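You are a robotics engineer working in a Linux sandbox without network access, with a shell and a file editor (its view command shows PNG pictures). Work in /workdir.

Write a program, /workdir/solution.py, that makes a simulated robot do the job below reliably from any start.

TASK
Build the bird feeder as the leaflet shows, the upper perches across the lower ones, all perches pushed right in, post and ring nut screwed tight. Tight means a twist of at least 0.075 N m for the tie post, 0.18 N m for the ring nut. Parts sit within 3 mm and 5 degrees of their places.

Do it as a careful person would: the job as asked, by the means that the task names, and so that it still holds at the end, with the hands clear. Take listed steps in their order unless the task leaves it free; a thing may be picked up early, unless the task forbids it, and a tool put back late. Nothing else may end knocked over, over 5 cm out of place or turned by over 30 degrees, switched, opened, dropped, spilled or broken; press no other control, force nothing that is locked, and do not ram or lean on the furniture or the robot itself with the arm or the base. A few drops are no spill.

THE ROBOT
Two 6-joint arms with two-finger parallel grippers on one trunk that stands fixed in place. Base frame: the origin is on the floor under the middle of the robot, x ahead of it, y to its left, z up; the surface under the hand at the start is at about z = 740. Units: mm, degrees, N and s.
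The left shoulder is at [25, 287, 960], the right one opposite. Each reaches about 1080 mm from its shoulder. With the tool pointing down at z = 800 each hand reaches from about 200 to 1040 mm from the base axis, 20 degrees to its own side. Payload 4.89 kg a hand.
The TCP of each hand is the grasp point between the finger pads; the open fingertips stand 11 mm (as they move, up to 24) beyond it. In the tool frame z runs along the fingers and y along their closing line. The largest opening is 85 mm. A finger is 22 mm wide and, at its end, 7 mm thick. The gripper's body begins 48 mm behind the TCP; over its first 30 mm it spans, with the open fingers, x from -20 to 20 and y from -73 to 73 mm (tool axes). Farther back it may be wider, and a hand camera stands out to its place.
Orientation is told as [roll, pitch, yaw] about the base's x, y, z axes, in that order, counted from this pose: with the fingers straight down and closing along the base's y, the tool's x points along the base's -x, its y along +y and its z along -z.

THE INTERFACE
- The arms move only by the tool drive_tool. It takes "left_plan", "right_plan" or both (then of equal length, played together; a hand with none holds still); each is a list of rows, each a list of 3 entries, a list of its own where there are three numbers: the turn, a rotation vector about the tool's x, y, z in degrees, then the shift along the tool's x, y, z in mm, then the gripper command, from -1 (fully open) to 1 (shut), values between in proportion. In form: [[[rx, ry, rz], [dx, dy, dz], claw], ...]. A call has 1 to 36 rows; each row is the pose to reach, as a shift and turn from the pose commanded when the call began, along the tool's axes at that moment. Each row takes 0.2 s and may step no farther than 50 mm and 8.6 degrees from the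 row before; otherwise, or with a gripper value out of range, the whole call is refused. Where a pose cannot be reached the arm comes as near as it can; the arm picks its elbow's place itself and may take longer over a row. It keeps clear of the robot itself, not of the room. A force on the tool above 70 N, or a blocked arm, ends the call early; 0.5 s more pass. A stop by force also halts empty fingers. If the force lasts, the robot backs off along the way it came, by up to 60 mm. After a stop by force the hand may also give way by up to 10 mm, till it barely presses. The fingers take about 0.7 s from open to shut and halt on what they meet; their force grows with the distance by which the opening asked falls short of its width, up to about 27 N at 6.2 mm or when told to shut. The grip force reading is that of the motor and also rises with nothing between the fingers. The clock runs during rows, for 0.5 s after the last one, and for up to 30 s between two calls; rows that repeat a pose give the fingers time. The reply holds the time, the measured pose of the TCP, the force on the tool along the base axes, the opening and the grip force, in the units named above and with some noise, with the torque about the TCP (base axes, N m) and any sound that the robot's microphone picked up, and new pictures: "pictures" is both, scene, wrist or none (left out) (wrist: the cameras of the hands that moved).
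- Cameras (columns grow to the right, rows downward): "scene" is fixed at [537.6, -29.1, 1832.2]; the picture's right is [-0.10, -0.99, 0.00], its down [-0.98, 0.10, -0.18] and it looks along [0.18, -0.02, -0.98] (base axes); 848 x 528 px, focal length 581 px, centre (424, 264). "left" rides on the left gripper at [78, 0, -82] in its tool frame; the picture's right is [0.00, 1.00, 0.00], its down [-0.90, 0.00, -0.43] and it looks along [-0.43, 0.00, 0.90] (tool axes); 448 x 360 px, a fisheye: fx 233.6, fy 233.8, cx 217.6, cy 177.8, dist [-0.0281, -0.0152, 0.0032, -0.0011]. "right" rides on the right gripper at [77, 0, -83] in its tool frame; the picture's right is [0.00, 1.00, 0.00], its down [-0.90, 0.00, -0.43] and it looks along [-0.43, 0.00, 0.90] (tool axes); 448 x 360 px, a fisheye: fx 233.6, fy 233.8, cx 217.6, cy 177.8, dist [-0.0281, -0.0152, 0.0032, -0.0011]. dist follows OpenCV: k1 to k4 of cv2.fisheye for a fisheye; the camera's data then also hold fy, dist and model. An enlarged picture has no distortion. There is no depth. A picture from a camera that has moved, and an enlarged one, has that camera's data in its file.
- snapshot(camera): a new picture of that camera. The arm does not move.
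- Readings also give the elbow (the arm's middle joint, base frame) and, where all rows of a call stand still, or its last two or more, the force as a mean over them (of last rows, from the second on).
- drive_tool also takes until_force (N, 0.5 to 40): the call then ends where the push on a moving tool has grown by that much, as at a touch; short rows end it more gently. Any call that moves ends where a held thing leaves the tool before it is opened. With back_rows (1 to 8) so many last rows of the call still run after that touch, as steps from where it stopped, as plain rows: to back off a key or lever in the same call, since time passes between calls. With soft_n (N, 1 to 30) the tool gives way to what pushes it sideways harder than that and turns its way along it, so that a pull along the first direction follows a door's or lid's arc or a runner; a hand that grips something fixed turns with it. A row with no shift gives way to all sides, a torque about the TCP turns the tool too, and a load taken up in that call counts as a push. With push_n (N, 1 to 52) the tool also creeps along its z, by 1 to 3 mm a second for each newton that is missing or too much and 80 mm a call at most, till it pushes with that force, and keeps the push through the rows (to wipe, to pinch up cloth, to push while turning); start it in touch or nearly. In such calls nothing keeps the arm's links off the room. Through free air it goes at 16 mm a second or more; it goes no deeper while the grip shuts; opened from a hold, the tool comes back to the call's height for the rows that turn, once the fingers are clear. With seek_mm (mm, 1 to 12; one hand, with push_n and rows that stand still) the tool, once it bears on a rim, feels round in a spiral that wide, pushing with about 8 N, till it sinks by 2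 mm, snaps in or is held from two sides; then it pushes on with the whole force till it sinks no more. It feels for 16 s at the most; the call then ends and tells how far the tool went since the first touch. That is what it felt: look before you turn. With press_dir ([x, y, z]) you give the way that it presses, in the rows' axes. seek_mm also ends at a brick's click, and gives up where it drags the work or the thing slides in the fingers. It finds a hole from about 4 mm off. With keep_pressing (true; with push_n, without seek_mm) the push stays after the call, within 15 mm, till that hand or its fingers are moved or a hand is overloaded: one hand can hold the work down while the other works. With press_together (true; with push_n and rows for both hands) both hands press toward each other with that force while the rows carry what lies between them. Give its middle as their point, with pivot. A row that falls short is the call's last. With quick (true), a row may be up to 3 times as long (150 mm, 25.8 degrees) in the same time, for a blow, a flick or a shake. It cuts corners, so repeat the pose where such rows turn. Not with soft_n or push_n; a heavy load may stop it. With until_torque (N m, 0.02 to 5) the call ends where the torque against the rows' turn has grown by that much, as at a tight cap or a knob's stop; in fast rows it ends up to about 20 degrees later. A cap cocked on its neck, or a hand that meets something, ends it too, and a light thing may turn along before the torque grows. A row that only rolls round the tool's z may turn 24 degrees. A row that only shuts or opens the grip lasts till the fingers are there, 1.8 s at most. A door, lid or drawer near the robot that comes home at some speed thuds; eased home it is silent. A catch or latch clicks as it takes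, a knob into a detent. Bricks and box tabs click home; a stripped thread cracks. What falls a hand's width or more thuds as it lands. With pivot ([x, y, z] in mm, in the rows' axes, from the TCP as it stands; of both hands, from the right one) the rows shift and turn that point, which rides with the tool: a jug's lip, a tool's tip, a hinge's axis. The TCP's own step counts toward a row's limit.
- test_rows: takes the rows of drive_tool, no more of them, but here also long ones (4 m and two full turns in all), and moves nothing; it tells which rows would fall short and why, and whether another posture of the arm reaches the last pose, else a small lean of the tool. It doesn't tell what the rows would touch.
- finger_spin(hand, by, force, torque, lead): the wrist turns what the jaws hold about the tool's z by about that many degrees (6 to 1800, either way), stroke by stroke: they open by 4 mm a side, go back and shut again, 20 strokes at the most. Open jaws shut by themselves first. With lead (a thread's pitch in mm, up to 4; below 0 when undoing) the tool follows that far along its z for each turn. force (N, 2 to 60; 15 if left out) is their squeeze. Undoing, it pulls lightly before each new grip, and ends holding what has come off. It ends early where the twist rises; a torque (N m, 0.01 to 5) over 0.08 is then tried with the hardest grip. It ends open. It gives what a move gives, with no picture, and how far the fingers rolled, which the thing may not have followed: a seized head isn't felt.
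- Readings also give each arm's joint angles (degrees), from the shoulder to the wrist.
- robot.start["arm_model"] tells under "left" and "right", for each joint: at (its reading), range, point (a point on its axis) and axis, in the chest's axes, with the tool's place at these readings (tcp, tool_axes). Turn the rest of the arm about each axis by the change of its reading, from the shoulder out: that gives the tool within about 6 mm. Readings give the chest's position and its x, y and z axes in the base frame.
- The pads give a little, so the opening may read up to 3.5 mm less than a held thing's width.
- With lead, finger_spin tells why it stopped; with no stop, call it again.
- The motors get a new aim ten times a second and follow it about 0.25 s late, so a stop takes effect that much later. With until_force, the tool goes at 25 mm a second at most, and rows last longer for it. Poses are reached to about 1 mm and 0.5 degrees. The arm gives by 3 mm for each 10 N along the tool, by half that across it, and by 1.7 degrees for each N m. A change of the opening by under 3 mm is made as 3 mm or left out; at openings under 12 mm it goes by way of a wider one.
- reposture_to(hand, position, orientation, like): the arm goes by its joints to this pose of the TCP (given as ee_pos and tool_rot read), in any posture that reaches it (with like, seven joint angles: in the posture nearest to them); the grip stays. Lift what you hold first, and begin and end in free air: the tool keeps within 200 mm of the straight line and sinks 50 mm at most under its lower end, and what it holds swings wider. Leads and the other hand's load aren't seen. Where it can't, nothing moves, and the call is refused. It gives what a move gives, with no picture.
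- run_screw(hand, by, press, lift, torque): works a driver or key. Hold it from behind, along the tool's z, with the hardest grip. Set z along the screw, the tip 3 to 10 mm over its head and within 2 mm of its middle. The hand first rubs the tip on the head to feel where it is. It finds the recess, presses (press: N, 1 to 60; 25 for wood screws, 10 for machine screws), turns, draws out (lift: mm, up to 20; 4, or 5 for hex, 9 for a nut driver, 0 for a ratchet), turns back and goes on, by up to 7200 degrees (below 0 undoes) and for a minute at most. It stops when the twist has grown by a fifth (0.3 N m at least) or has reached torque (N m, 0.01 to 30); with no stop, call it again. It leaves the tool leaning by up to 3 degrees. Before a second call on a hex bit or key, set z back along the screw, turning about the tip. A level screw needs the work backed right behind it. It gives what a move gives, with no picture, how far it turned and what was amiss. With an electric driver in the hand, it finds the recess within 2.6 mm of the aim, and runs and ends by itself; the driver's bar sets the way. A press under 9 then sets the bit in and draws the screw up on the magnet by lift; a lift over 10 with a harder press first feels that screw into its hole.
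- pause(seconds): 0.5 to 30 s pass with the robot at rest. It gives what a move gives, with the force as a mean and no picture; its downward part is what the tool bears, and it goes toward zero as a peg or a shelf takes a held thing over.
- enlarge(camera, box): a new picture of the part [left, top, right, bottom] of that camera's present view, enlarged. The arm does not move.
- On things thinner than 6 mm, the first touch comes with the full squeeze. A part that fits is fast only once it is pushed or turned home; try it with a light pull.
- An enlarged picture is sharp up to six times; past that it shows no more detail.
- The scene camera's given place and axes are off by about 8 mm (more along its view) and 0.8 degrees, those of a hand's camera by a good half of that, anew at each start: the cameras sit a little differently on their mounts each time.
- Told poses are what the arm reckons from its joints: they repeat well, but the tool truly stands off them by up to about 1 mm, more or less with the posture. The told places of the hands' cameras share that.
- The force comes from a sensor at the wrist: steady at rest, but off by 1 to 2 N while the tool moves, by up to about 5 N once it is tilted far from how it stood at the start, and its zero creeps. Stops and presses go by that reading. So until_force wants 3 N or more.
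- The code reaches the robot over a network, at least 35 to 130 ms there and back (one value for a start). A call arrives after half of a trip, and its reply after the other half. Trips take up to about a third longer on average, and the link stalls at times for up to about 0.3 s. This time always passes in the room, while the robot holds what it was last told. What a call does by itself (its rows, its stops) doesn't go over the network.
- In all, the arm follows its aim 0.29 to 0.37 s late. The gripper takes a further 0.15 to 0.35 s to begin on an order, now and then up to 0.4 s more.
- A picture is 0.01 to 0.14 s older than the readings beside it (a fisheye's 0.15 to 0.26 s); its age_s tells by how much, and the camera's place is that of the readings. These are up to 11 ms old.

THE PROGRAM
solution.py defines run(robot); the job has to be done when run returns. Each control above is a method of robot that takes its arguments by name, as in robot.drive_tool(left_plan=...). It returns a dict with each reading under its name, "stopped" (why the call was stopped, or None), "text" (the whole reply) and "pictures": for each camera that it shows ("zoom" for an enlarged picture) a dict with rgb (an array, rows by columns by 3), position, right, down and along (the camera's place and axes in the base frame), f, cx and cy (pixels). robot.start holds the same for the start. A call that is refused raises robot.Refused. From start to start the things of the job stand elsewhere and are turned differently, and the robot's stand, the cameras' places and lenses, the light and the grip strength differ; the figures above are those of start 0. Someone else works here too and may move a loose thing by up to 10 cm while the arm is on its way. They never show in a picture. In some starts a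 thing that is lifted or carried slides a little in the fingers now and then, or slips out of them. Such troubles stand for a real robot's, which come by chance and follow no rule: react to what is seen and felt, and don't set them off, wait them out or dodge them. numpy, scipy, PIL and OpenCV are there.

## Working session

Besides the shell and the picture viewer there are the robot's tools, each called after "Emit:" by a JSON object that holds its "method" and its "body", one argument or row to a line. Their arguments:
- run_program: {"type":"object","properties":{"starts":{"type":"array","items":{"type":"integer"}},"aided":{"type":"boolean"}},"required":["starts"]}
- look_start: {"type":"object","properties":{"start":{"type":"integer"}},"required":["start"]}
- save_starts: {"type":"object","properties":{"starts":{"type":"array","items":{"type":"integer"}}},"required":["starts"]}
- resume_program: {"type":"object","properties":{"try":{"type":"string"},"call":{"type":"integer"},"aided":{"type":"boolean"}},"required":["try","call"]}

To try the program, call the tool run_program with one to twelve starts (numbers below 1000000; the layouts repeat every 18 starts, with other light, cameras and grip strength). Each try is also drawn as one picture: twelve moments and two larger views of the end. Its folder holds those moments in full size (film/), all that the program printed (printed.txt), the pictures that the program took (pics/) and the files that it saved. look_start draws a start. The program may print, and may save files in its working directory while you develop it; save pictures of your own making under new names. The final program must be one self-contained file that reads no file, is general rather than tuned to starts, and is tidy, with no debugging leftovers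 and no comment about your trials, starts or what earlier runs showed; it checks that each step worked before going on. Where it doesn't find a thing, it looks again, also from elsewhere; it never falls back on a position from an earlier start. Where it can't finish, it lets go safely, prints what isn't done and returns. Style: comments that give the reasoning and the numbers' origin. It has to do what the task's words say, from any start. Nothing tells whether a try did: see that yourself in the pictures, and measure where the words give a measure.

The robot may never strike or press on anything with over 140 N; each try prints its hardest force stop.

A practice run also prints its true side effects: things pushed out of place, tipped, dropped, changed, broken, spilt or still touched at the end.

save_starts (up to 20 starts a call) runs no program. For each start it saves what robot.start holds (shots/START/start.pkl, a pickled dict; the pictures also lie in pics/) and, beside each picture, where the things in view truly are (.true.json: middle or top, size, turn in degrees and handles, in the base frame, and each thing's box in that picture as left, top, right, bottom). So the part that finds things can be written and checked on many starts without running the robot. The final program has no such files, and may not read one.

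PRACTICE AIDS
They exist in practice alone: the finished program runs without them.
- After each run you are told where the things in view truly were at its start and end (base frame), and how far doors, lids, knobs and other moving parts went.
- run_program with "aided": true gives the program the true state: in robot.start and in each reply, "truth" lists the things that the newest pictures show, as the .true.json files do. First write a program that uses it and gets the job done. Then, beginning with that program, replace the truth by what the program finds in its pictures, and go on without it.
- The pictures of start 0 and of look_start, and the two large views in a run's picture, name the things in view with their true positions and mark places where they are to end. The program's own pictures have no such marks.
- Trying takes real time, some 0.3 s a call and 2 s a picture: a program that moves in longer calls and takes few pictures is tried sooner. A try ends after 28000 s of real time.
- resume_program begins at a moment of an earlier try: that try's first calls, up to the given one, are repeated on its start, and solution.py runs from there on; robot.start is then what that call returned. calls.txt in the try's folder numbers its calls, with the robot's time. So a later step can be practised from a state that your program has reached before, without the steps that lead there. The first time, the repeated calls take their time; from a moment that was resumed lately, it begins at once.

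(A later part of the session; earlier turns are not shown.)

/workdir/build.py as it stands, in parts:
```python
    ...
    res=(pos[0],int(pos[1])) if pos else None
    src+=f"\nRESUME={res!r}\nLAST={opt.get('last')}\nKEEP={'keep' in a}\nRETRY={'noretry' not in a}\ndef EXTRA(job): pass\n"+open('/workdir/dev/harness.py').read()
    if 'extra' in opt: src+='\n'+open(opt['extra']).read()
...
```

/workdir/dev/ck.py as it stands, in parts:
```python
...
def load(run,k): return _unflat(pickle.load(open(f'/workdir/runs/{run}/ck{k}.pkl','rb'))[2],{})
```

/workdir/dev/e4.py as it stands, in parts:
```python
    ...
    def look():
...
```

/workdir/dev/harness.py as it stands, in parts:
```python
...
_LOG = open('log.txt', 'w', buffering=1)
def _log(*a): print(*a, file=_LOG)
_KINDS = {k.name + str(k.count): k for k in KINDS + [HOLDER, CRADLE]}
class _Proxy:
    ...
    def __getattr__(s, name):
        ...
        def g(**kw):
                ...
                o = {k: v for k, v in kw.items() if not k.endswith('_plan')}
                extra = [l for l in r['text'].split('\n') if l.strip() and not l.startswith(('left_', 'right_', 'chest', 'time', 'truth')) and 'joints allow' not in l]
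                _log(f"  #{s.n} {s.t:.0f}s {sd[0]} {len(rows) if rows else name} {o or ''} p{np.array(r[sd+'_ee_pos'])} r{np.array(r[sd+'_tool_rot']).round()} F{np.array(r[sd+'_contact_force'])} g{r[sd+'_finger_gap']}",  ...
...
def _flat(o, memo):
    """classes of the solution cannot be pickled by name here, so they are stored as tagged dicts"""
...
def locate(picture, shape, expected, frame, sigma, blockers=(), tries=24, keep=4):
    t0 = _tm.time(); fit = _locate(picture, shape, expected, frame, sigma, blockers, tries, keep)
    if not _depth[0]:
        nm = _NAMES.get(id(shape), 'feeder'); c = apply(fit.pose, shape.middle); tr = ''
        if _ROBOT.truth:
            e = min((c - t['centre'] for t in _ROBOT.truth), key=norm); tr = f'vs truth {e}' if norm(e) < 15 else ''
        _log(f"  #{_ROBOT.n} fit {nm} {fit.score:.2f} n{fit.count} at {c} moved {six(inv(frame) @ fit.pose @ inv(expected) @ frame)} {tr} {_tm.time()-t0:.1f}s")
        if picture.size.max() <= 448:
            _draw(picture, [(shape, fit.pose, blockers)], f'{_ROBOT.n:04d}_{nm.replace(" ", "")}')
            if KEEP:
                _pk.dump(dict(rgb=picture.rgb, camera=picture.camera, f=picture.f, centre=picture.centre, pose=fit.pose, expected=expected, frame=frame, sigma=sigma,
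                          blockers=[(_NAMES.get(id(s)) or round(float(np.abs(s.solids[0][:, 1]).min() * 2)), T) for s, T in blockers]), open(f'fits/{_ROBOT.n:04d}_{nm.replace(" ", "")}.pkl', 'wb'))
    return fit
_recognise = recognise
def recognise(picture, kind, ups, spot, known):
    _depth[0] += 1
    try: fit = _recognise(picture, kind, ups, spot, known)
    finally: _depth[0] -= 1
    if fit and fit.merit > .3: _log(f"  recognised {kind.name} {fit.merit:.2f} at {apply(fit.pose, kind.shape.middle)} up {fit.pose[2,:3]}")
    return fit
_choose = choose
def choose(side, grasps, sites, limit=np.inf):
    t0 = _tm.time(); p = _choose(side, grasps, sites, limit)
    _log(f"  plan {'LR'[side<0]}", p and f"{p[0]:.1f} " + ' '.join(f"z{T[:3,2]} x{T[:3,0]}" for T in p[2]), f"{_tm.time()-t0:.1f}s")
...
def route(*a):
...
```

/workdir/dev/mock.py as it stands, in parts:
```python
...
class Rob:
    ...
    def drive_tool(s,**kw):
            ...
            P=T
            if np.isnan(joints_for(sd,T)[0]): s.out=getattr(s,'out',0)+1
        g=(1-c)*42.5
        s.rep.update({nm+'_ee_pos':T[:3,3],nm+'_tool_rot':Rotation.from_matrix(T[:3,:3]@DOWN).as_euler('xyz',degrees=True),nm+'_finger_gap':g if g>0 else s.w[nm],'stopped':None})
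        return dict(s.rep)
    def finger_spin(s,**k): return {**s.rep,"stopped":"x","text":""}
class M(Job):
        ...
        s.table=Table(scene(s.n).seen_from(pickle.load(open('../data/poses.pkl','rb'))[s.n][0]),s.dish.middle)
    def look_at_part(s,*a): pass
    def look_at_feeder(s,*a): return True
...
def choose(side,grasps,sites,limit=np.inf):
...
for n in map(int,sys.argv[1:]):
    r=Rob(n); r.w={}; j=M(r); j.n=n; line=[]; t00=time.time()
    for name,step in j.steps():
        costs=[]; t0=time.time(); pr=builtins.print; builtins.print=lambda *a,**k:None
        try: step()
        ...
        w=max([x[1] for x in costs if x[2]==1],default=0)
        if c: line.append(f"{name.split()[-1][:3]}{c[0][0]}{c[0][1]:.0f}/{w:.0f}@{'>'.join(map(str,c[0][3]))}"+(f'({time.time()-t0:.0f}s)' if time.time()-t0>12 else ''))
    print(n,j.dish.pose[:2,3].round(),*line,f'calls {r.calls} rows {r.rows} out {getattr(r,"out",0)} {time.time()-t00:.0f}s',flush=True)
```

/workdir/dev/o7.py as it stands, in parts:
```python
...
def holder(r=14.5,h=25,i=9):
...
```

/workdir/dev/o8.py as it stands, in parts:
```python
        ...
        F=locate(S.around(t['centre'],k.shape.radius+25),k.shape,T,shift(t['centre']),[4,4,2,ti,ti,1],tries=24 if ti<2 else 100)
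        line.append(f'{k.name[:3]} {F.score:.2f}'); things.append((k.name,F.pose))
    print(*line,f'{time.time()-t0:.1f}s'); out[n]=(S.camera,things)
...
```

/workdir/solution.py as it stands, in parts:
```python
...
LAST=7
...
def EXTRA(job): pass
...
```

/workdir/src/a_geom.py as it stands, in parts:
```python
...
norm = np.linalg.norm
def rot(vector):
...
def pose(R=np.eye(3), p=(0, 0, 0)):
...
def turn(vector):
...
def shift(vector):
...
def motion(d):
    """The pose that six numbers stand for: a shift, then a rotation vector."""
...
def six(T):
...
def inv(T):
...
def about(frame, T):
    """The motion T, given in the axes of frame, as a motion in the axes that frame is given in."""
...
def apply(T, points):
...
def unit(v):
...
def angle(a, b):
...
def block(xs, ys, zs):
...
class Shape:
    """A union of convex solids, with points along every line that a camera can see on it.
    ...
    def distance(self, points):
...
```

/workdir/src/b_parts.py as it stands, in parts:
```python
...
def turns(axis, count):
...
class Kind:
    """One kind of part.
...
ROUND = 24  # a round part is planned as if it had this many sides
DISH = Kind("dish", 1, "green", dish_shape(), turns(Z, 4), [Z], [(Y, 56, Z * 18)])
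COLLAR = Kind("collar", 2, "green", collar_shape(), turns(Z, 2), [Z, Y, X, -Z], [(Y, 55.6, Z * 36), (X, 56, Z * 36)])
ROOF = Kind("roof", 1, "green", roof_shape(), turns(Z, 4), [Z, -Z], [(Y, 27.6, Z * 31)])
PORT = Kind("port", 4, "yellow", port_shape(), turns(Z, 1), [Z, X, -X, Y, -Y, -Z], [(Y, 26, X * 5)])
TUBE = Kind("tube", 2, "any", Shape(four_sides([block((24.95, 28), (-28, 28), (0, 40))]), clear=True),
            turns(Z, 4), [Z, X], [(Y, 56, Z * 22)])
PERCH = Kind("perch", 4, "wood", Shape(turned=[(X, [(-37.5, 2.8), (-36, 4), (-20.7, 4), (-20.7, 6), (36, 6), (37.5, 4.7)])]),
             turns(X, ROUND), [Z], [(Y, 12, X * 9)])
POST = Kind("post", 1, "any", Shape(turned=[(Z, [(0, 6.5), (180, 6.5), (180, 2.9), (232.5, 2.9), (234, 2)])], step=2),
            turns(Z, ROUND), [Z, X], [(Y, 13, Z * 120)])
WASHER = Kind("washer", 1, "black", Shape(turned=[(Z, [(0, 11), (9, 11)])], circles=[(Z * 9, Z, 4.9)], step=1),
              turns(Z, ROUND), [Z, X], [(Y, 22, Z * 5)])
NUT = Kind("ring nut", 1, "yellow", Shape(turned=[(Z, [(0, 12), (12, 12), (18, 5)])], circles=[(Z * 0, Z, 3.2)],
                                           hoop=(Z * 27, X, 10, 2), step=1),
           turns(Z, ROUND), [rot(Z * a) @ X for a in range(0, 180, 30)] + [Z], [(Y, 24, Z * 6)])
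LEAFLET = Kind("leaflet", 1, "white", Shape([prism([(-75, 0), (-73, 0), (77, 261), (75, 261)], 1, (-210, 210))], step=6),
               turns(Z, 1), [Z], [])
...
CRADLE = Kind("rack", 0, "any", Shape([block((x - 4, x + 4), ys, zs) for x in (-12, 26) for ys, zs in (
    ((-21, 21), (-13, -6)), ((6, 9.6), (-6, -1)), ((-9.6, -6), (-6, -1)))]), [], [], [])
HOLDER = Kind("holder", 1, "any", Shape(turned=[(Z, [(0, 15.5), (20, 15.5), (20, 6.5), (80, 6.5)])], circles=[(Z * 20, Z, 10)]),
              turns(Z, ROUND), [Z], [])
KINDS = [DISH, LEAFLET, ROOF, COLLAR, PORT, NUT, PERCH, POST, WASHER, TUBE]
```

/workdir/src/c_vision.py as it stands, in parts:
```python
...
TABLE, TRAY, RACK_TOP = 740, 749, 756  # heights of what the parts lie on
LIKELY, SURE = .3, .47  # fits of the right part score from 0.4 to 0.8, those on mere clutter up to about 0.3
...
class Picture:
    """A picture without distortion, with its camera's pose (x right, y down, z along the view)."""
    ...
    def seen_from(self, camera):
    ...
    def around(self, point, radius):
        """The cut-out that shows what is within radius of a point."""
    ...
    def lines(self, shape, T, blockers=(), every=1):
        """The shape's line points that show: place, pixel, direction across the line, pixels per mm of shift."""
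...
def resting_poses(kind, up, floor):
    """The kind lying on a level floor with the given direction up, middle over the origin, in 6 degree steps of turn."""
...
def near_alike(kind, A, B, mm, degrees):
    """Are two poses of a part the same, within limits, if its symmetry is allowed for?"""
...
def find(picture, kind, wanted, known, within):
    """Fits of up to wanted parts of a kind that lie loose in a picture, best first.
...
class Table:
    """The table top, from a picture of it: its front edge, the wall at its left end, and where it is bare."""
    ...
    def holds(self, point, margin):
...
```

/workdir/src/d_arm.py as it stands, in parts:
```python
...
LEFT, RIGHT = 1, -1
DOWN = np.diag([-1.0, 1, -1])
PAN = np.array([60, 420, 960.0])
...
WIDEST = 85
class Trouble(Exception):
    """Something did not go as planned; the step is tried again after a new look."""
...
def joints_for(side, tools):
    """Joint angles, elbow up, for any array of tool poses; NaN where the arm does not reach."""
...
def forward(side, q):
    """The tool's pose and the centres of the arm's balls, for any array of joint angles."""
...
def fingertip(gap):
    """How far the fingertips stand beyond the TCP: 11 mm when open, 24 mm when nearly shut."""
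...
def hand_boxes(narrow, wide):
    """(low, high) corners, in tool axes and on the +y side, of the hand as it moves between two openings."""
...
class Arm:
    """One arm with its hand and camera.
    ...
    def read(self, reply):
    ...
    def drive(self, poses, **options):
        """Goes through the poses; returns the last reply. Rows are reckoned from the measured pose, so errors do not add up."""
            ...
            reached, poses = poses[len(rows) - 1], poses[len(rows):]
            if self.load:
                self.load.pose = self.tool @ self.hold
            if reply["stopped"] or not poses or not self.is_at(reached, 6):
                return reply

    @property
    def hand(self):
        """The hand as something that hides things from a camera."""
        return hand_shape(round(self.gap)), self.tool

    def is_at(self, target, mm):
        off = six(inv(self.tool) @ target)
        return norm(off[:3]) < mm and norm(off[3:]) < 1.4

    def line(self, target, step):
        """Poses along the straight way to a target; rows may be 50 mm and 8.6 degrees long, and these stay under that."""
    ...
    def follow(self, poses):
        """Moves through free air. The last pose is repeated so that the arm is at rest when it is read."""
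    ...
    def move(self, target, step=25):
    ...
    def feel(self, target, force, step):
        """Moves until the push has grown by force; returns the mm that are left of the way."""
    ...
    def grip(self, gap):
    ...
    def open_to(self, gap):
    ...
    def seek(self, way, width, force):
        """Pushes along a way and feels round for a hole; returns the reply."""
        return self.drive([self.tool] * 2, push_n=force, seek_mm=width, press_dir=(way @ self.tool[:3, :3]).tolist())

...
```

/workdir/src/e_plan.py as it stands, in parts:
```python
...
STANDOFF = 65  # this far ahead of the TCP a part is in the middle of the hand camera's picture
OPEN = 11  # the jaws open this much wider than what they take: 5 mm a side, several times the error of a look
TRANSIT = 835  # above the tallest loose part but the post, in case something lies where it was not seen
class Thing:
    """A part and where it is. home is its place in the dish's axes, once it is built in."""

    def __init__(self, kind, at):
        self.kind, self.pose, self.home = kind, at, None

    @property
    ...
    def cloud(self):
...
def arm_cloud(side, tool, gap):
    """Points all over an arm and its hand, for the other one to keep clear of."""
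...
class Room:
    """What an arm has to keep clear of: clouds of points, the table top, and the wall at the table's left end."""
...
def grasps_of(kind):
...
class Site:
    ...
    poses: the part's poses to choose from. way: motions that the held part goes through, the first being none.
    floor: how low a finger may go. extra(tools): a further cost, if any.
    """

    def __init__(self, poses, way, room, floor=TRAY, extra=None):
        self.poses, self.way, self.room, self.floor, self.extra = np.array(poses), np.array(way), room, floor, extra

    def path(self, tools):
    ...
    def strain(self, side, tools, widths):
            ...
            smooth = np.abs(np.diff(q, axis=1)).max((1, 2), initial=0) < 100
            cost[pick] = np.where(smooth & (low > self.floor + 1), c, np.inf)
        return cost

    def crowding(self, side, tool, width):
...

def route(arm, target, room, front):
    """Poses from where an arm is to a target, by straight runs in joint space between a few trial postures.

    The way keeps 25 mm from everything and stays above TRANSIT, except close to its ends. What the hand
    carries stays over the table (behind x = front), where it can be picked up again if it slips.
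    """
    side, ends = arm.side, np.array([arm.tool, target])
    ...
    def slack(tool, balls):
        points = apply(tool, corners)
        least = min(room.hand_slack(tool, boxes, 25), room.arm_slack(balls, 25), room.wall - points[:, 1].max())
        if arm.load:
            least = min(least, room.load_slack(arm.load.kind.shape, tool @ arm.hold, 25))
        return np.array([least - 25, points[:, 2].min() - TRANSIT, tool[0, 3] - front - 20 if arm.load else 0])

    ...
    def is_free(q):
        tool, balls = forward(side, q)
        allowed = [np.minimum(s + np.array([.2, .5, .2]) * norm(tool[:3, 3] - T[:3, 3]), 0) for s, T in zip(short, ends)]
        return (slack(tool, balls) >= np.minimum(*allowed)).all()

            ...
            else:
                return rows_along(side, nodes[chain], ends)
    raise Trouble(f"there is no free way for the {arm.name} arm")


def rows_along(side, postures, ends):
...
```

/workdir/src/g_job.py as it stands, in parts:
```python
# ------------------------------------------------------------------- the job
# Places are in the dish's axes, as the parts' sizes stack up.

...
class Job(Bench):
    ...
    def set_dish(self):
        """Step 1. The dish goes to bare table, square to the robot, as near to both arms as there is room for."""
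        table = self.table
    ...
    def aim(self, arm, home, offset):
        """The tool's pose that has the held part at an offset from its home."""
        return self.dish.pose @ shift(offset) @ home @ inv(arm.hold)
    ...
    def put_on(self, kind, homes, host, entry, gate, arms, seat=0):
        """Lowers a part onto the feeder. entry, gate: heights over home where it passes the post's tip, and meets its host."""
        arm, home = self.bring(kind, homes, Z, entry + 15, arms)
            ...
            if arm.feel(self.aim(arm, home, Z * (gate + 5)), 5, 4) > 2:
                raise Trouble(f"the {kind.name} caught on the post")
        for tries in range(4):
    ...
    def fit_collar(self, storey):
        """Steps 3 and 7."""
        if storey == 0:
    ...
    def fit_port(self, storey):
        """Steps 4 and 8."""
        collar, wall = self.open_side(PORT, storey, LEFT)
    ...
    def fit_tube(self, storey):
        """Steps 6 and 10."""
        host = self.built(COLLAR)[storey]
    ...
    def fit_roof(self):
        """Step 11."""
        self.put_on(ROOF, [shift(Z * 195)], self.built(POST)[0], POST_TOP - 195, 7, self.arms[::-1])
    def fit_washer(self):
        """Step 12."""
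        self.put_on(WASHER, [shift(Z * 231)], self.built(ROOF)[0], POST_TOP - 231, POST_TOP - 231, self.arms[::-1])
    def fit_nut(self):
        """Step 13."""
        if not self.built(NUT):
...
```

```bash
cd /workdir && cp -r src /workdir/data/src_015 && python3 - <<'EOF'
# ---------------- arm
s=open('src/d_arm.py').read()
s=s.replace('''            if self.load:
                self.load.pose = self.tool @ self.hold
''','''            if self.load:
                self.load.pose = self.tool @ self.hold
                if self.is_empty:
                    raise Trouble(f"the {self.load.kind.name} slipped out of the {self.name} hand")
''')
s=s.replace('''    def is_at(self''','''    @property
    def is_empty(self):
        return self.gap < self.width - 5

    @property
    def grasp(self):
        """The present hold on the load, in the form that grasps_of gives."""
        return inv(self.hold)[None], np.array([self.width]), np.zeros(1)

    def is_at(self''')
s=s.replace('''"""Pushes along a way and feels round for a hole; returns the reply."""
        return self.drive(''','''"""Pushes along a way and feels round for a hole."""
        self.drive(''')
open('src/d_arm.py','w').write(s)

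# ---------------- planning
s=open('src/e_plan.py').read()
s=s.replace('''    """A part and where it is. home is its place in the dish's axes, once it is built in."""

    def __init__(self, kind, at):
        self.kind, self.pose, self.home = kind, at, None
''','''    """A part and where it is. home is its place in the dish's axes once it is built in, and done tells that it was checked there."""

    def __init__(self, kind, at):
        self.kind, self.pose, self.home, self.done = kind, at, None, False
''')
s=s.replace('''    floor: how low a finger may go. extra(tools): a further cost, if any.
    """

    def __init__(self, poses, way, room, floor=TRAY, extra=None):
        self.poses, self.way, self.room, self.floor, self.extra = np.array(poses), np.array(way), room, floor, extra
''','''    floor: how low a finger may go. extra(tools): a further cost, if any. bias: a cost for each of the poses.
    """

    def __init__(self, poses, way, room, floor=TRAY, extra=None, bias=0):
        self.poses, self.way, self.room = np.array(poses), np.array(way), room
        self.floor, self.extra, self.bias = floor, extra, bias
''')
s=s.replace('''c, np.inf)
        return cost
''','''c, np.inf)
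        return cost + self.bias
''')
s=s.replace('''def route(arm, target, room, front):
    """Poses from where an arm is to a target, by straight runs in joint space between a few trial postures.

    The way keeps 25 mm from everything and stays above TRANSIT, except close to its ends. What the hand
    carries stays over the table (behind x = front), where it can be picked up again if it slips.
''','''def route(arm, target, room, front, margin=25):
    """Poses from where an arm is to a target, by straight runs in joint space between a few trial postures.

    The way keeps margin mm from everything and stays above TRANSIT, except close to its ends. What the hand
    carries stays over the table (behind x = front), where it can be picked up again if it slips.
''')
s=s.replace('''        least = min(room.hand_slack(tool, boxes, 25), room.arm_slack(balls, 25), room.wall - points[:, 1].max())
        if arm.load:
            least = min(least, room.load_slack(arm.load.kind.shape, tool @ arm.hold, 25))
        return np.array([least - 25, points''','''        least = min(room.hand_slack(tool, boxes, margin), room.arm_slack(balls, margin), room.wall - points[:, 1].max())
        if arm.load:
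            least = min(least, room.load_slack(arm.load.kind.shape, tool @ arm.hold, margin))
        return np.array([least - margin, points''')
s=s.replace('''        allowed = [np.minimum(s + np.array([.2, .5, .2]) * norm(tool[:3, 3] - T[:3, 3]), 0) for s, T in zip(short, ends)]
''','''        away = [np.maximum(norm(tool[:3, 3] - T[:3, 3]) - np.array([35, 0, 0]), 0) for T in ends]
        allowed = [np.minimum(s + np.array([.25, .5, .2]) * mm, 0) for s, mm in zip(short, away)]
''')
s=s.replace('''                return rows_along(side, nodes[chain], ends)
    raise''','''                return rows_along(side, nodes[chain], ends)
    if margin > 10:
        return route(arm, target, room, front - 100, margin - 8)
    raise''')
open('src/e_plan.py','w').write(s)

# ---------------- parts
s=open('src/b_parts.py').read()
s=s.replace('''[Z, X, -X, Y, -Y, -Z], [(Y, 26, X * 5)])''','''[Z, X, -X, Y, -Y, -Z],
            [(Y, 26, X * 5), (Z, 27.55, np.array([-5, 0, .22])), (X, 23.8, np.array([-.1, 0, -4]))])''')
open('src/b_parts.py','w').write(s)
EOF
cat > src/f_bench.py <<'EOF'
# ----------------------------------------------------------------- the bench
# What lies where, and how that is found out.

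def level(T):
    """A pose with its lean taken out."""
    return pose(rot(Z * np.degrees(np.arctan2(T[1, 0], T[0, 0]))), T[:3, 3])


def on_table(T):
    return shift(Z * (TABLE - T[2, 3])) @ level(T)


def parking(arm):
    """Before the table, out of the scene camera's view of it."""
    return pose(DOWN, [350, 400 * arm.side, 980])


def farness(tools, target):
    """A cost for tool poses: 1 for each 100 mm or 60 degrees from a target."""
    cosine = (np.einsum("...ij,ij", tools[..., :3, :3], target[:3, :3]) - 1) / 2
    return norm(tools[..., :3, 3] - target[:3, 3], axis=-1) / 100 + np.degrees(np.arccos(np.clip(cosine, -1, 1))) / 60


class Bench:
    def __init__(self, robot):
        self.robot = robot
        self.left, self.right = self.arms = Arm(robot, LEFT), Arm(robot, RIGHT)
        self.things, self.dish, self.table = [], None, None
        self.scene_fix = np.eye(4)  # from the scene camera's told place to its true one
        self.calibrated = False
        self.steadying = None  # the arm that holds the feeder
        self.missed = []  # (kind, place) of parts that turned out not to be there
        self.shunned = []  # tool poses at which taking hold went wrong

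    def other(self, arm):
        return self.right if arm is self.left else self.left

    def nearer_arm(self, point):
        return self.left if point[1] > 0 else self.right

    def built(self, kind=None):
        """The feeder's parts, lowest first."""
        things = [thing for thing in self.things if thing.home is not None and kind in (None, thing.kind)]
        return sorted(things, key=lambda thing: thing.home[2, 3])

    def loose(self, kind):
        held = [arm.load for arm in self.arms]
        return [thing for thing in self.things if thing.kind is kind and thing.home is None and thing not in held]

    def cradles(self):
        return [Thing(CRADLE, level(perch.pose)) for perch in self.loose(PERCH) if abs(perch.lowest - RACK_TOP) < 4.5]

    def holders(self, thing):
        """The holder that a thing stands in, as a list."""
        return [holder for holder in self.loose(HOLDER) if thing.kind is POST and near_alike(POST, holder.pose, thing.pose, 15, 15)]

    def forget(self, thing):
        self.missed.append((thing.kind, thing.middle))
        self.things = [other for other in self.things if other not in [thing] + self.holders(thing)]

    def set_feeder(self, dish_pose):
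        for thing in self.built():
            thing.pose = dish_pose @ thing.home

    def room(self, arm, without=(), more=()):
        """The obstacles for an arm. Unless it holds the feeder, the other arm is parked before this one moves."""
        other = self.other(arm)
        clouds = [thing.cloud for thing in self.things + self.cradles() if thing is not arm.load and thing not in without]
        clouds.append(arm_cloud(other.side, other.tool if other is self.steadying else parking(other), other.gap))
        return Room(clouds + list(more), self.table.wall)

    def travel(self, arm, target):
        other = self.other(arm)
        if other is not self.steadying and not other.is_at(parking(other), 15):
            clouds = [arm_cloud(arm.side, arm.tool, arm.gap)]
            other.follow(route(other, parking(other), self.room(other, more=clouds), 0))
        if not arm.is_at(target, 2):
            arm.follow(route(arm, target, self.room(arm), self.table.front if target[0, 3] > 400 else 0))

    # -- looking over the table

    def mosaic(self):
        """The scene camera's view, enlarged four times over in sixteen tiles."""
        height, width = np.array(self.robot.start["pictures"]["scene"]["rgb"].shape[:2]) // 4
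        tiles = [[self.robot.enlarge(camera="scene", box=[int(b) for b in (width * i, height * j, width * (i + 1), height * (j + 1))])
                  ["pictures"]["zoom"] for i in range(4)] for j in range(4)]
        told = Picture.told({**tiles[0][0], "rgb": np.vstack([np.hstack([tile["rgb"] for tile in row]) for row in tiles])})
        return told.seen_from(self.scene_fix @ told.camera)

    def first_look(self):
        """Finds the dish, the table and the parts, and learns how the three cameras really sit."""
        for arm in self.arms:
            if self.table:
                self.travel(arm, parking(arm))
            else:
                # Nothing is known yet, so the hands go back no lower than they are.
                arm.move(shift(Z * max(arm.tool[2, 3] - 980, 0)) @ parking(arm), 40)
                arm.move(parking(arm), 40)
        picture = self.mosaic()
        fits = find(picture, DISH, 1, [], lambda point, margin: 450 < point[0] < 1300 and abs(point[1]) < 700)
        if not fits:
            raise Trouble("the dish is not to be seen")
        self.dish = Thing(DISH, on_table(fits[0].pose))
        self.dish.home = np.eye(4)
        picture = self.fix_scene(picture, fits[0].pose)
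        self.things, self.table = [self.dish], Table(picture, self.dish.middle)
        self.seek(picture, [LEAFLET, POST])
        seen = self.dish.pose
        left, right = (self.calibrate(arm) for arm in self.arms)
        apart = six(inv(left) @ right)
        if norm(apart) > 4:
            raise Trouble("the two hands' cameras disagree about the dish")
        self.dish.pose = on_table(left @ motion(apart / 2))
        picture = self.fix_scene(picture, seen)
        self.things, self.table = [self.dish], Table(picture, self.dish.middle)
        self.seek(picture, KINDS)
        self.calibrated = True

    def fix_scene(self, picture, seen):
        """Moves the scene camera so that the dish, seen near one pose, comes to lie where it is known to be."""
        near = picture.around(apply(seen, DISH.shape.middle), 130)
        fit = locate(near, DISH.shape, pose(self.dish.pose[:3, :3], seen[:3, 3]), shift(seen[:3, 3]), [3, 3, 12, .5, .5, 1.5])
        change = self.dish.pose @ inv(fit.pose)
        self.scene_fix = change @ self.scene_fix
        return picture.seen_from(change @ picture.camera)

    def seek(self, picture, kinds, hands=()):
        """Looks in a picture for those parts of the given kinds that are not accounted for."""
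        def within(kind, point, margin):
            if kind is LEAFLET and not self.table.end + 250 < point[1] < self.table.wall - 250:
                return False  # the wall and the sink beside the table are as white
            misled = sum(other is kind and norm((place - point)[:2]) < 15 for other, place in self.missed)
            return self.table.holds(point, margin) and misled < 2 + len(hands)

        for kind in kinds:
            for sought in (HOLDER, POST) if kind is POST else (kind,):
                wanted = kind.count - sum(thing.kind is kind for thing in self.things)
                known = [(thing.kind.shape, thing.pose) for thing in self.things + self.cradles()] + [arm.hand for arm in hands]
                for fit in find(picture, sought, wanted, known, partial(within, kind)) if wanted else ():
                    self.things += [Thing(kind, fit.pose)] + [Thing(HOLDER, fit.pose)] * (sought is HOLDER)

    def survey(self):
        """Looks over the table again: keeps what is where it was, and seeks the rest."""
        for arm in self.arms:
            self.travel(arm, parking(arm))
        picture = self.mosaic()
        members = [(thing.kind.shape, thing.home) for thing in self.built() if not thing.kind.shape.clear]
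        feeder = Kind("feeder", 1, "green", Shape(members=members), turns(Z, 1), [Z], [])
        near = picture.around(apply(self.dish.pose, feeder.shape.middle), feeder.shape.radius + 30)
        fit = locate(near, feeder.shape, self.dish.pose, shift(self.dish.pose[:3, 3]), [5, 5, 2, .2, .2, 3], tries=10, keep=2)
        if fit.score < LIKELY:
            fit = max(find(picture, feeder, 1, [], self.table.holds) + [fit], key=lambda fit: fit.score)
        if fit.score < .2:
            raise Trouble("the feeder is not to be seen")
        self.set_feeder(on_table(fit.pose))
        for thing in [thing for kind in KINDS for thing in self.loose(kind)]:
            seen = (self.holders(thing) + [thing])[0]
            near = picture.around(seen.middle, seen.kind.shape.radius + 25)
            fit = self.refit(near, seen, [3, 3, 3, 2, 2, 2])
            if fit.score > LIKELY + .06:
                thing.pose = seen.pose = fit.pose
            elif fit.count > .5 * len(near.lines(seen.kind.shape, seen.pose)[0]):
                # It is gone, unless something else hides it from this camera.
                self.things = [other for other in self.things if other not in (thing, seen)]
        self.seek(picture, KINDS)

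    def views_of(self, arm, point, distance):
        """The free and reachable tool poses that have a point in the middle of the hand camera's picture."""
        room, views = self.room(arm), []
        for yaw, tilt, roll in itertools.product(range(-100, 101, 25), (-15, 0, 20, 45), (-20, 0, 20)):
            R = rot(Z * yaw) @ rot(X * roll) @ rot(-Y * tilt) @ DOWN
            tool = pose(R, point - R @ apply(arm.camera, Z * distance))
            q = joints_for(arm.side, tool)
            if not np.isnan(q[0]) and min(room.hand_slack(tool, hand_boxes(0, WIDEST), 40), room.arm_slack(forward(arm.side, q)[1], 40)) > 39:
                views.append(tool)
        return np.array(views).reshape(-1, 4, 4)

    def scout(self, kind):
        """Seeks a part with the hands' cameras, from where one was last missed outward."""
        table, last = self.table, ([self.dish.middle] + [place for other, place in self.missed if other is kind])[-1]
        spots = block(table.front + np.array([80, 220, 360]), np.arange(table.end + 70, table.wall, 140), (TRAY,))
        for spot in sorted(spots, key=lambda spot: norm((spot - last)[:2])):
            arm = self.nearer_arm(spot)
            views = self.views_of(arm, spot, 290)
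            if len(views):
                self.travel(arm, views[(farness(views, arm.tool) - 8 * (views @ arm.camera)[:, 2, 2] ** 2).argmin()])
                self.seek(arm.picture(spot, 125), [kind], [arm])
                if self.loose(kind):
                    return
        raise Trouble(f"a {kind.name} is not to be found")

    # -- looking closely

    def calibrate(self, arm):
        """Views the dish from five sides. The mount is right if all views agree; returns the dish's pose."""
        views = self.views_of(arm, self.dish.middle, 270)
        if len(views) < 5:
            raise Trouble(f"the {arm.name} arm cannot view the dish")
        views = views[views[:, 2, 2] < -.8] if (views[:, 2, 2] < -.8).sum() > 12 else views
        chosen = [views[farness(views, pose(DOWN, self.dish.middle)).argmin()]]
        while len(chosen) < 5:
            chosen.append(views[np.min([farness(views, tool) for tool in chosen], axis=0).argmax()])
        seen, dish = [], self.dish.pose
        for tool in sorted(chosen, key=lambda tool: joints_for(arm.side, tool)[5]):
            self.travel(arm, tool)
            doubt = 8 if seen else 14
            picture = arm.picture(dish[:3, 3], 100 + 2 * doubt)
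            fit = locate(picture, DISH.shape, dish, shift(dish[:3, 3]), [doubt, doubt, 6, 1, 1, 1.5], [arm.hand])
            if fit.score < LIKELY:
                raise Trouble("the dish is not where it was")
            dish = fit.pose
            seen.append((arm.tool, dish))
        flat = on_table(dish)

        def errors(x):
            # Told poses are good to about half a mm and 0.15 degrees, the mounts to 6 mm and 0.6 degrees.
            apart = [six(inv(flat @ motion(x[6:])) @ about(tool, motion(x[:6])) @ T) / [.5, .5, .5, .15, .15, .15] for tool, T in seen]
            return np.r_[np.ravel(apart), x[:6] / [6, 6, 6, .6, .6, .6], x[8:11] / [.5, .1, .1]]

        solved = least_squares(errors, np.zeros(12))
        if np.abs(solved.fun).max() > 6:
            raise Trouble(f"the {arm.name} camera's views of the dish disagree")
        arm.mount = motion(solved.x[:6]) @ arm.mount
        return flat @ motion(solved.x[6:])

    def refit(self, picture, thing, sigma, frame=None, hands=(), expected=None):
        """The Fit of a thing near its known (or another) pose, leaving out what other things and the hands hide."""
        shape, sight = thing.kind.shape, unit(thing.middle - picture.eye)
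        expected = thing.pose if expected is None else expected
        blockers = [arm.hand for arm in self.arms if arm in hands or arm is self.steadying]
        for other in self.things:
            aside = norm(np.cross(other.middle - thing.middle, sight))
            if other is not thing and not other.kind.shape.clear and aside < other.kind.shape.radius + shape.radius:
                if {other.kind, thing.kind} != {POST, HOLDER}:
                    blockers.append((other.kind.shape, other.pose))
        frame = shift(apply(expected, shape.middle)) if frame is None else frame
        return locate(picture, shape, expected, frame, sigma, blockers, tries=16, keep=3)

    def settle(self, picture, thing, fit, hands):
        """One view tells little of a part's distance. If the part lies flat, the height of its floor tells the rest."""
        shape, middle = thing.kind.shape, apply(fit.pose, thing.kind.shape.middle)
        up = max((fit.pose[:3, :3] @ up for up in thing.kind.ups), key=lambda up: up[2])
        flat = about(shift(middle), turn(unit(np.cross(up, Z)) * angle(up, Z))) @ fit.pose
        lowest, sight, fits = apply(flat, shape.corners)[:, 2].min(), unit(middle - picture.eye), []
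        for floor in {HOLDER: [TRAY], PERCH: [RACK_TOP, TRAY, TABLE]}.get(thing.kind, [TRAY, TABLE]):
            if angle(up, Z) < 5 and abs(floor - lowest) < 7:
                expected = shift(sight * (floor - lowest) / min(sight[2], -.3)) @ flat
                fits.append(self.refit(picture, thing, [2, 2, .3, .3, .3, 2], None, hands, expected))
        return max([other for other in fits if other.score > .87 * fit.score], key=lambda other: other.score, default=fit)

    def look_at_part(self, arm, thing):
        """Measures a loose part and its neighbours from nearby."""
        # The post's ends hardly show, so it is measured by its holder.
        seen = (self.holders(thing) + [thing])[0]
        kind, radius = seen.kind, seen.kind.shape.radius
        picture = arm.picture(seen.middle, radius + 15)
        fit = self.refit(picture, seen, [4, 4, 4, 4, 4, 4], hands=[arm])
        if len(kind.ups) > 2 and (radius < 30 or fit.score < SURE):
            # From above, a small part's ways of lying are easily mixed up.
            known = [(other.kind.shape, other.pose) for other in self.things if other is not thing]
            rival = recognise(picture, kind, kind.ups, thing.middle, known + [arm.hand])
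            if rival and rival.merit > fit.score - .05 and not near_alike(kind, rival.pose, fit.pose, 3, 6):
                fit = max(fit, self.refit(picture, thing, [2] * 6, None, [arm], rival.pose), key=lambda fit: fit.score)
        if fit.score < LIKELY:
            self.forget(thing)
            raise Trouble(f"a {thing.kind.name} is not where it was")
        thing.pose = seen.pose = self.settle(picture, seen, fit, [arm]).pose
        neighbours = [other for k in (ROOF, COLLAR, PORT, NUT, WASHER, TUBE) for other in self.loose(k) if other is not thing
                      and norm(other.middle - thing.middle) < min(radius, 45) + other.kind.shape.radius + 25]
        if neighbours and seen is thing:
            picture = arm.picture(thing.middle, 120)
            for other in neighbours:
                fit = self.refit(picture, other, [3, 3, 3, 2, 2, 2], hands=[arm])
                if fit.score > LIKELY and fit.count > 150:
                    other.pose = fit.pose

    def look_at_feeder(self, arm, member, doubt, spot=None, radius=None):
        """Measures one of the feeder's parts (or just a spot of it) and moves the rest along; tells if it was seen."""
        spot = member.middle if spot is None else spot
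        picture = arm.picture(spot, (radius or member.kind.shape.radius) + 2 * doubt)
        fit = self.refit(picture, member, [doubt, doubt, 1.5, .4, .4, .7 * doubt], shift(spot), [arm])
        if fit.score > LIKELY - .05:
            self.set_feeder(fit.pose @ inv(member.home))
        return fit.score > LIKELY - .05

    def look_at_dish(self, arm):
        if not self.look_at_feeder(arm, self.dish, 3):
            raise Trouble("the feeder is not where it was")

    def look_at_load(self, arm):
        """Measures how the held part sits. The pads fix it along their closing line, and against all turns but one."""
        thing, pads = arm.load, arm.tool @ shift(Z * 12)
        picture = arm.picture(thing.middle, thing.kind.shape.radius + 8)
        fit = self.refit(picture, thing, [.6, .5, .6, .5, 1, .5], pads, [arm], arm.tool @ arm.taken)
        slid = self.refit(picture, thing, [5, .7, 5, 2, 8, 2], pads, [arm])
        if slid.score > fit.score + .04:
            fit, arm.taken = slid, inv(arm.tool) @ slid.pose
        if fit.score < LIKELY - .05:
            raise Trouble(f"the {thing.kind.name} does not sit in the hand as it did")
        thing.pose, arm.hold = fit.pose, inv(arm.tool) @ fit.pose
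EOF
cat > src/g_hands.py <<'EOF'
# ------------------------------------------------------------------ handling
# The moves that every step is made of.

def from_above(height, width):
    """The one grasp that can spin a round part: along its axis, with the fingertips at that height on it."""
    return np.array([pose(DOWN, Z * (height + fingertip(width)))]), np.array([width]), np.zeros(1)


SPIN_GRASP = {POST: from_above(166, 13), NUT: from_above(3, 24)}


class Hands(Bench):
    def close_on(self, arm, tool, width):
        """From the standoff, goes in and shuts the jaws."""
        arm.open_to(width + OPEN)
        arm.move(tool @ shift(-Z * STANDOFF))
        if arm.feel(tool, 5, 5) > 2.5:
            self.shunned.append(tool)
            arm.move(tool @ shift(-Z * STANDOFF))
            raise Trouble("a finger met something on its way in")
        arm.grip(0)
        # The pads give, so the opening may read up to 3.5 mm under the width.
        if not width - 4.5 < arm.gap < width + 2:
            self.shunned.append(tool)
            shut = arm.gap
            self.let_go(arm, max(width, shut))
            raise Trouble(f"the jaws shut to {shut:.0f} mm on a part of {width:.0f} mm")
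        arm.width = arm.gap

    def let_go(self, arm, width=None):
        arm.load = None
        arm.open_to(min((width or arm.width) + OPEN, WIDEST))
        if self.steadying is arm:
            self.steadying = None
        arm.move(arm.tool @ shift(-Z * STANDOFF), 12)

    def wariness(self, tools):
        """A cost for grasps that are like one that went wrong."""
        return sum((4 * (farness(tools, tool) < .2) for tool in self.shunned), np.zeros(len(tools)))

    def reach_for(self, arm, plan_for, look):
        """Goes to the standoff of a plan, looks, and plans again, until what it sees from there bears the plan out.

        plan_for(extra) plans with a further cost for the tool's poses. Tells whether the hand has taken hold.
        """
        plan = plan_for(self.wariness)
        for looks in range(5):
            if plan is None:
                break
            standoff = plan[2][0] @ shift(-Z * STANDOFF)
            if looks and farness(arm.tool, standoff) < .4:
                self.close_on(arm, plan[2][0], plan[1])
                return True
            self.travel(arm, standoff)
            arm.open_to(plan[1] + OPEN)
            look()
            here = arm.tool @ shift(Z * STANDOFF)
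            plan = plan_for(lambda tools: self.wariness(tools) + np.minimum(farness(tools, here), 1) * (2 + 2 * looks))
        return False

    # -- loose parts

    def lying_site(self, arm, thing, extra):
        # What is threaded on the post has to rise over its tip.
        posts = [post for post in self.built(POST) if norm((post.middle - thing.middle)[:2]) < 15]
        rise = max([45] + [apply(post.pose, POST.shape.corners)[:, 2].max() + 15 - thing.lowest for post in posts])
        lift = [shift(Z * up) for up in np.linspace(0, rise, int(rise / 30) + 2)]
        floor = np.clip(thing.lowest, TABLE, TRAY)
        return Site([thing.pose @ S for S in thing.kind.alike], lift, self.room(arm, [thing]), floor, extra)

    def free_site(self, arm, kind, side):
        """Free, flat places near one side of the feeder to lay a part down, best the way up that it is built in."""
        table, radius = self.table, kind.shape.radius
        grid = block(table.xs, table.ys, (0,)).reshape(len(table.xs), -1, 3)
        flat = 4 * np.maximum(*(cv2.distanceTransform(mask.astype(np.uint8), cv2.DIST_L2, 5) for mask in (table.bare, ~table.bare)))
        points = np.vstack([thing.cloud[::4] for thing in self.things + self.cradles() if thing is not arm.load])
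        apart = cKDTree(points[:, :2]).query(grid[..., :2], distance_upper_bound=radius + 90)[0]
        cost = norm(grid[..., :2] - self.dish.pose[:2, 3] - [20, 220 * side], axis=2) / 150 + np.maximum(radius + 90 - apart, 0) / 15
        inside = (grid[..., 0] > table.front + radius + 30) & (grid[..., 0] < table.front + 400) & (grid[..., 1] < table.wall - 150)
        cost[~inside | (grid[..., 1] < table.end + 100) | (flat < .8 * radius) | (apart < radius + 12)] = np.inf
        # The post would not stand on its foot.
        ups, poses, bias = kind.ups[1:] if kind is POST else kind.ups, [], []
        for _ in range(3):
            cell = np.unravel_index(cost.argmin(), cost.shape)
            for up in ups:
                lying = resting_poses(kind, up, TABLE if table.bare[cell] else TRAY)[0]
                for yaw, S in itertools.product(range(0, 360, 30), kind.alike[::6] if len(kind.alike) == ROUND else kind.alike):
                    poses.append(shift(grid[cell]) @ turn(Z * yaw) @ lying @ S)
                    bias.append(cost[cell] + angle(up, Z) / 12)
            cost[norm(grid - grid[cell], axis=2) < 70] = np.inf
        return Site(poses, [shift(Z * up) for up in (0, 45)], self.room(arm), TABLE, None, np.array(bias))

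    def take(self, kind, arms, site_for):
        """Takes the part of a kind, and by the arm, that suits site_for(arm) best; tells whether it did."""
        things = self.loose(kind)
        # One that lies on the feeder is in the way of any other.
        things = [thing for thing in things if np.abs(apply(inv(self.dish.pose), thing.middle)[:2]).max() < 45] or things
        best = (np.inf,)
        for arm in arms:
            site = site_for(arm)
            for thing in things:
                plan = choose(arm.side, grasps_of(kind), [self.lying_site(arm, thing, self.wariness), site], best[0] - .3)
                best = (plan[0], arm, thing, site) if plan else best
        if np.isinf(best[0]):
            return False
        _, arm, thing, site = best
        before = thing.pose
        if not self.reach_for(arm, lambda extra: choose(arm.side, grasps_of(kind), [self.lying_site(arm, thing, extra), site]),
                              lambda: self.look_at_part(arm, thing)):
            # Seen from nearby it lies otherwise, so the choice is open again.
            return not np.allclose(before, thing.pose, atol=1.5) and self.take(kind, arms, site_for)
        lift = self.lying_site(arm, thing, None).way[-1]
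        arm.load = thing
        arm.hold = arm.taken = inv(arm.tool) @ thing.pose
        arm.move(lift @ arm.tool, 8)
        return True

    def lay(self, arm, side):
        """Puts the load down at a free place."""
        plan = choose(arm.side, arm.grasp, [self.free_site(arm, arm.load.kind, side)])
        if plan is None:
            raise Trouble(f"there is no place to put the {arm.load.kind.name} down")
        self.travel(arm, shift(Z * 45) @ plan[2][0])
        # It may be a tray's height lower than it looked.
        arm.feel(shift(Z * (TABLE - TRAY - 4)) @ plan[2][0], 4, 2.5)
        self.let_go(arm)

    def fetch(self, kind, arms, site_for):
        """Gets a part into one of the given hands, held so that it suits site_for(arm); returns the arm and the plan.

        A part that lies badly for that is first laid down in a better way, and None is returned.
        """
        if not any(arm.load for arm in self.arms):
            if not self.loose(kind):
                self.free_feeder()
                self.scout(kind)
                return None
            if not self.take(kind, arms, site_for):
                self.free_feeder()
                if not self.take(kind, self.arms, lambda arm: self.free_site(arm, kind, arms[0].side)):
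                    for thing in self.loose(kind):
                        self.forget(thing)
                    raise Trouble(f"no {kind.name} can be taken")
        arm = self.left if self.left.load else self.right
        plan = arm in arms and arm.load.kind is kind and choose(arm.side, arm.grasp, [site_for(arm)])
        if plan:
            return arm, plan
        self.free_feeder()
        self.lay(arm, arms[0].side)
        return None

    # -- the feeder as a whole

    def free_feeder(self):
        if self.steadying:
            self.let_go(self.steadying)

    def hold_feeder(self, arm, member, grasps, way=lambda dish: [np.eye(4)], more=(), cost=lambda tools: 0):
        """Takes hold of one of the feeder's parts, so as to allow the motions way(the dish's pose)."""
        def plan_for(extra):
            moves = way(self.dish.pose)
            room = self.room(arm, self.built() if len(moves) > 1 else [member], more)
            site = Site([member.pose @ S for S in member.kind.alike], moves, room, TABLE, lambda tools: extra(tools) + cost(tools))
            return choose(arm.side, grasps, [site])

        if arm.load:
            self.lay(arm, arm.side)
        if not self.reach_for(arm, plan_for, lambda: self.look_at_dish(arm)):
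            raise Trouble(f"there is no safe way to take hold of the {member.kind.name}")

    def move_feeder(self, member, grasps, place, yaw, lift):
        """Carries the feeder, just off the table, to a place and a heading."""
        def way(dish):
            swing = (yaw - six(level(dish))[5] + 180) % 360 - 180
            moves = [shift(share * (np.r_[place, 0] - dish[:3, 3] * [1, 1, 0])) @ about(shift(dish[:3, 3]), turn(Z * swing * share))
                     for share in np.linspace(0, 1, 7)]
            return [np.eye(4)] + [shift(Z * lift) @ move for move in moves] + moves[-1:]

        arm = self.nearer_arm(self.dish.middle)
        self.hold_feeder(arm, member, grasps, way)
        hold, poses = inv(arm.tool) @ self.dish.pose, [move @ arm.tool for move in way(self.dish.pose)]
        steps = [A @ motion(six(inv(A) @ B) * share) for A, B in zip(poses[1:-2], poses[2:-1]) for share in np.arange(1, 6) / 5]
        try:
            arm.follow(arm.line(poses[1], 4) + steps)
        finally:
            arm.feel(shift(Z * (poses[0][2, 3] - 1 - arm.tool[2, 3])) @ arm.tool, 4, 2.5)
            self.set_feeder(on_table(arm.tool @ hold))
            self.let_go(arm)
        self.look_at_dish(arm)

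    def face(self, direction, side):
        """Turns the feeder by its post until a direction, given in the dish's axes, points at an arm's side."""
        if angle(self.dish.pose[:3, :3] @ direction, Y * side) > 12:
            self.free_feeder()
            yaw = 90 * side - np.degrees(np.arctan2(direction[1], direction[0]))
            self.move_feeder(self.built(POST)[0], SPIN_GRASP[POST], self.dish.pose[:2, 3], yaw, 7)

    def steady(self, members, more=(), height=None):
        """Has the left hand hold the feeder by one of the given parts, from its own side, and if need be near a height."""
        def cost(tools):
            pads = tools[:, 2, 3] + 10 * tools[:, 2, 2]
            return 3 * np.maximum(.6 + tools[:, 1, 2], 0) + (np.abs(pads - height) / 12 if height else 0)

        if self.steadying is None:
            plans = [choose(LEFT, grasps_of(member.kind), [Site([member.pose @ S for S in member.kind.alike], [np.eye(4)],
                                                                self.room(self.left, [member], more), TABLE, cost)]) for member in members]
            member = members[int(np.argmin([plan[0] if plan else np.inf for plan in plans]))]
            self.hold_feeder(self.left, member, grasps_of(member.kind), more=more, cost=cost)
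            self.steadying = self.left
EOF
git mv 2>/dev/null; rm src/g_job.py; cat > src/h_job.py <<'EOF'
# ------------------------------------------------------------------- the job
# Places are in the dish's axes, as the parts' sizes stack up.

POST_TOP = 250
# The task asks for 0.075 and 0.18 N m; a third more leaves room for the sensor's error.
TORQUE = {POST: .11, NUT: .24}


class Job(Hands):
    def aim(self, arm, home, offset):
        """The tool's pose that has the held part at an offset from its home."""
        return self.dish.pose @ shift(offset) @ home @ inv(arm.hold)

    def short_of(self, thing, home, out):
        """How far a part still is from its home, along the way out."""
        return float((apply(inv(self.dish.pose), thing.middle) - apply(home, thing.kind.shape.middle)) @ out)

    def bring(self, kind, homes, out, clear, arms):
        """Fetches a part and brings it clear mm out from one of its homes; returns the arm and that home, or None."""
        homes = [home @ S for home in homes for S in kind.alike]

        def site_for(arm):
            way = [shift(self.dish.pose[:3, :3] @ out * d) for d in np.linspace(0, clear, int(clear / 30) + 2)]
            return Site([self.dish.pose @ home for home in homes], way, self.room(arm))

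        fetched = self.fetch(kind, arms, site_for)
        if fetched:
            arm, home = fetched[0], homes[fetched[1][3][0]]
            self.travel(arm, self.aim(arm, home, out * clear))
            self.look_at_load(arm)
            return arm, home
        return None

    def push_in(self, arm, home, out, gate, seat, forces, look):
        """Moves the load home from gate mm out, where it meets its host; it is in once it is within seat mm.

        forces: the pushes to try in turn, once it has entered. look() measures the host.
        """
        way = self.dish.pose[:3, :3] @ -out
        for tries in range(4):
            if tries:
                arm.feel(self.aim(arm, home, out * (gate + 5)), 10, 3)
                self.look_at_load(arm)
            look()
            arm.move(self.aim(arm, home, out * (gate + 3)))
            for force in forces:
                # The arm gives by 3 mm for each 10 N, so it aims that much and some more beyond the seat.
                arm.feel(self.aim(arm, home, out * -(2 + .4 * force)), force, 1.5)
                if tries and self.short_of(arm.load, home, out) > max(gate - 3, seat):
                    arm.seek(way, 1 + tries, 10)
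                left = self.short_of(arm.load, home, out)
                _log("   left", round(left, 1), force)
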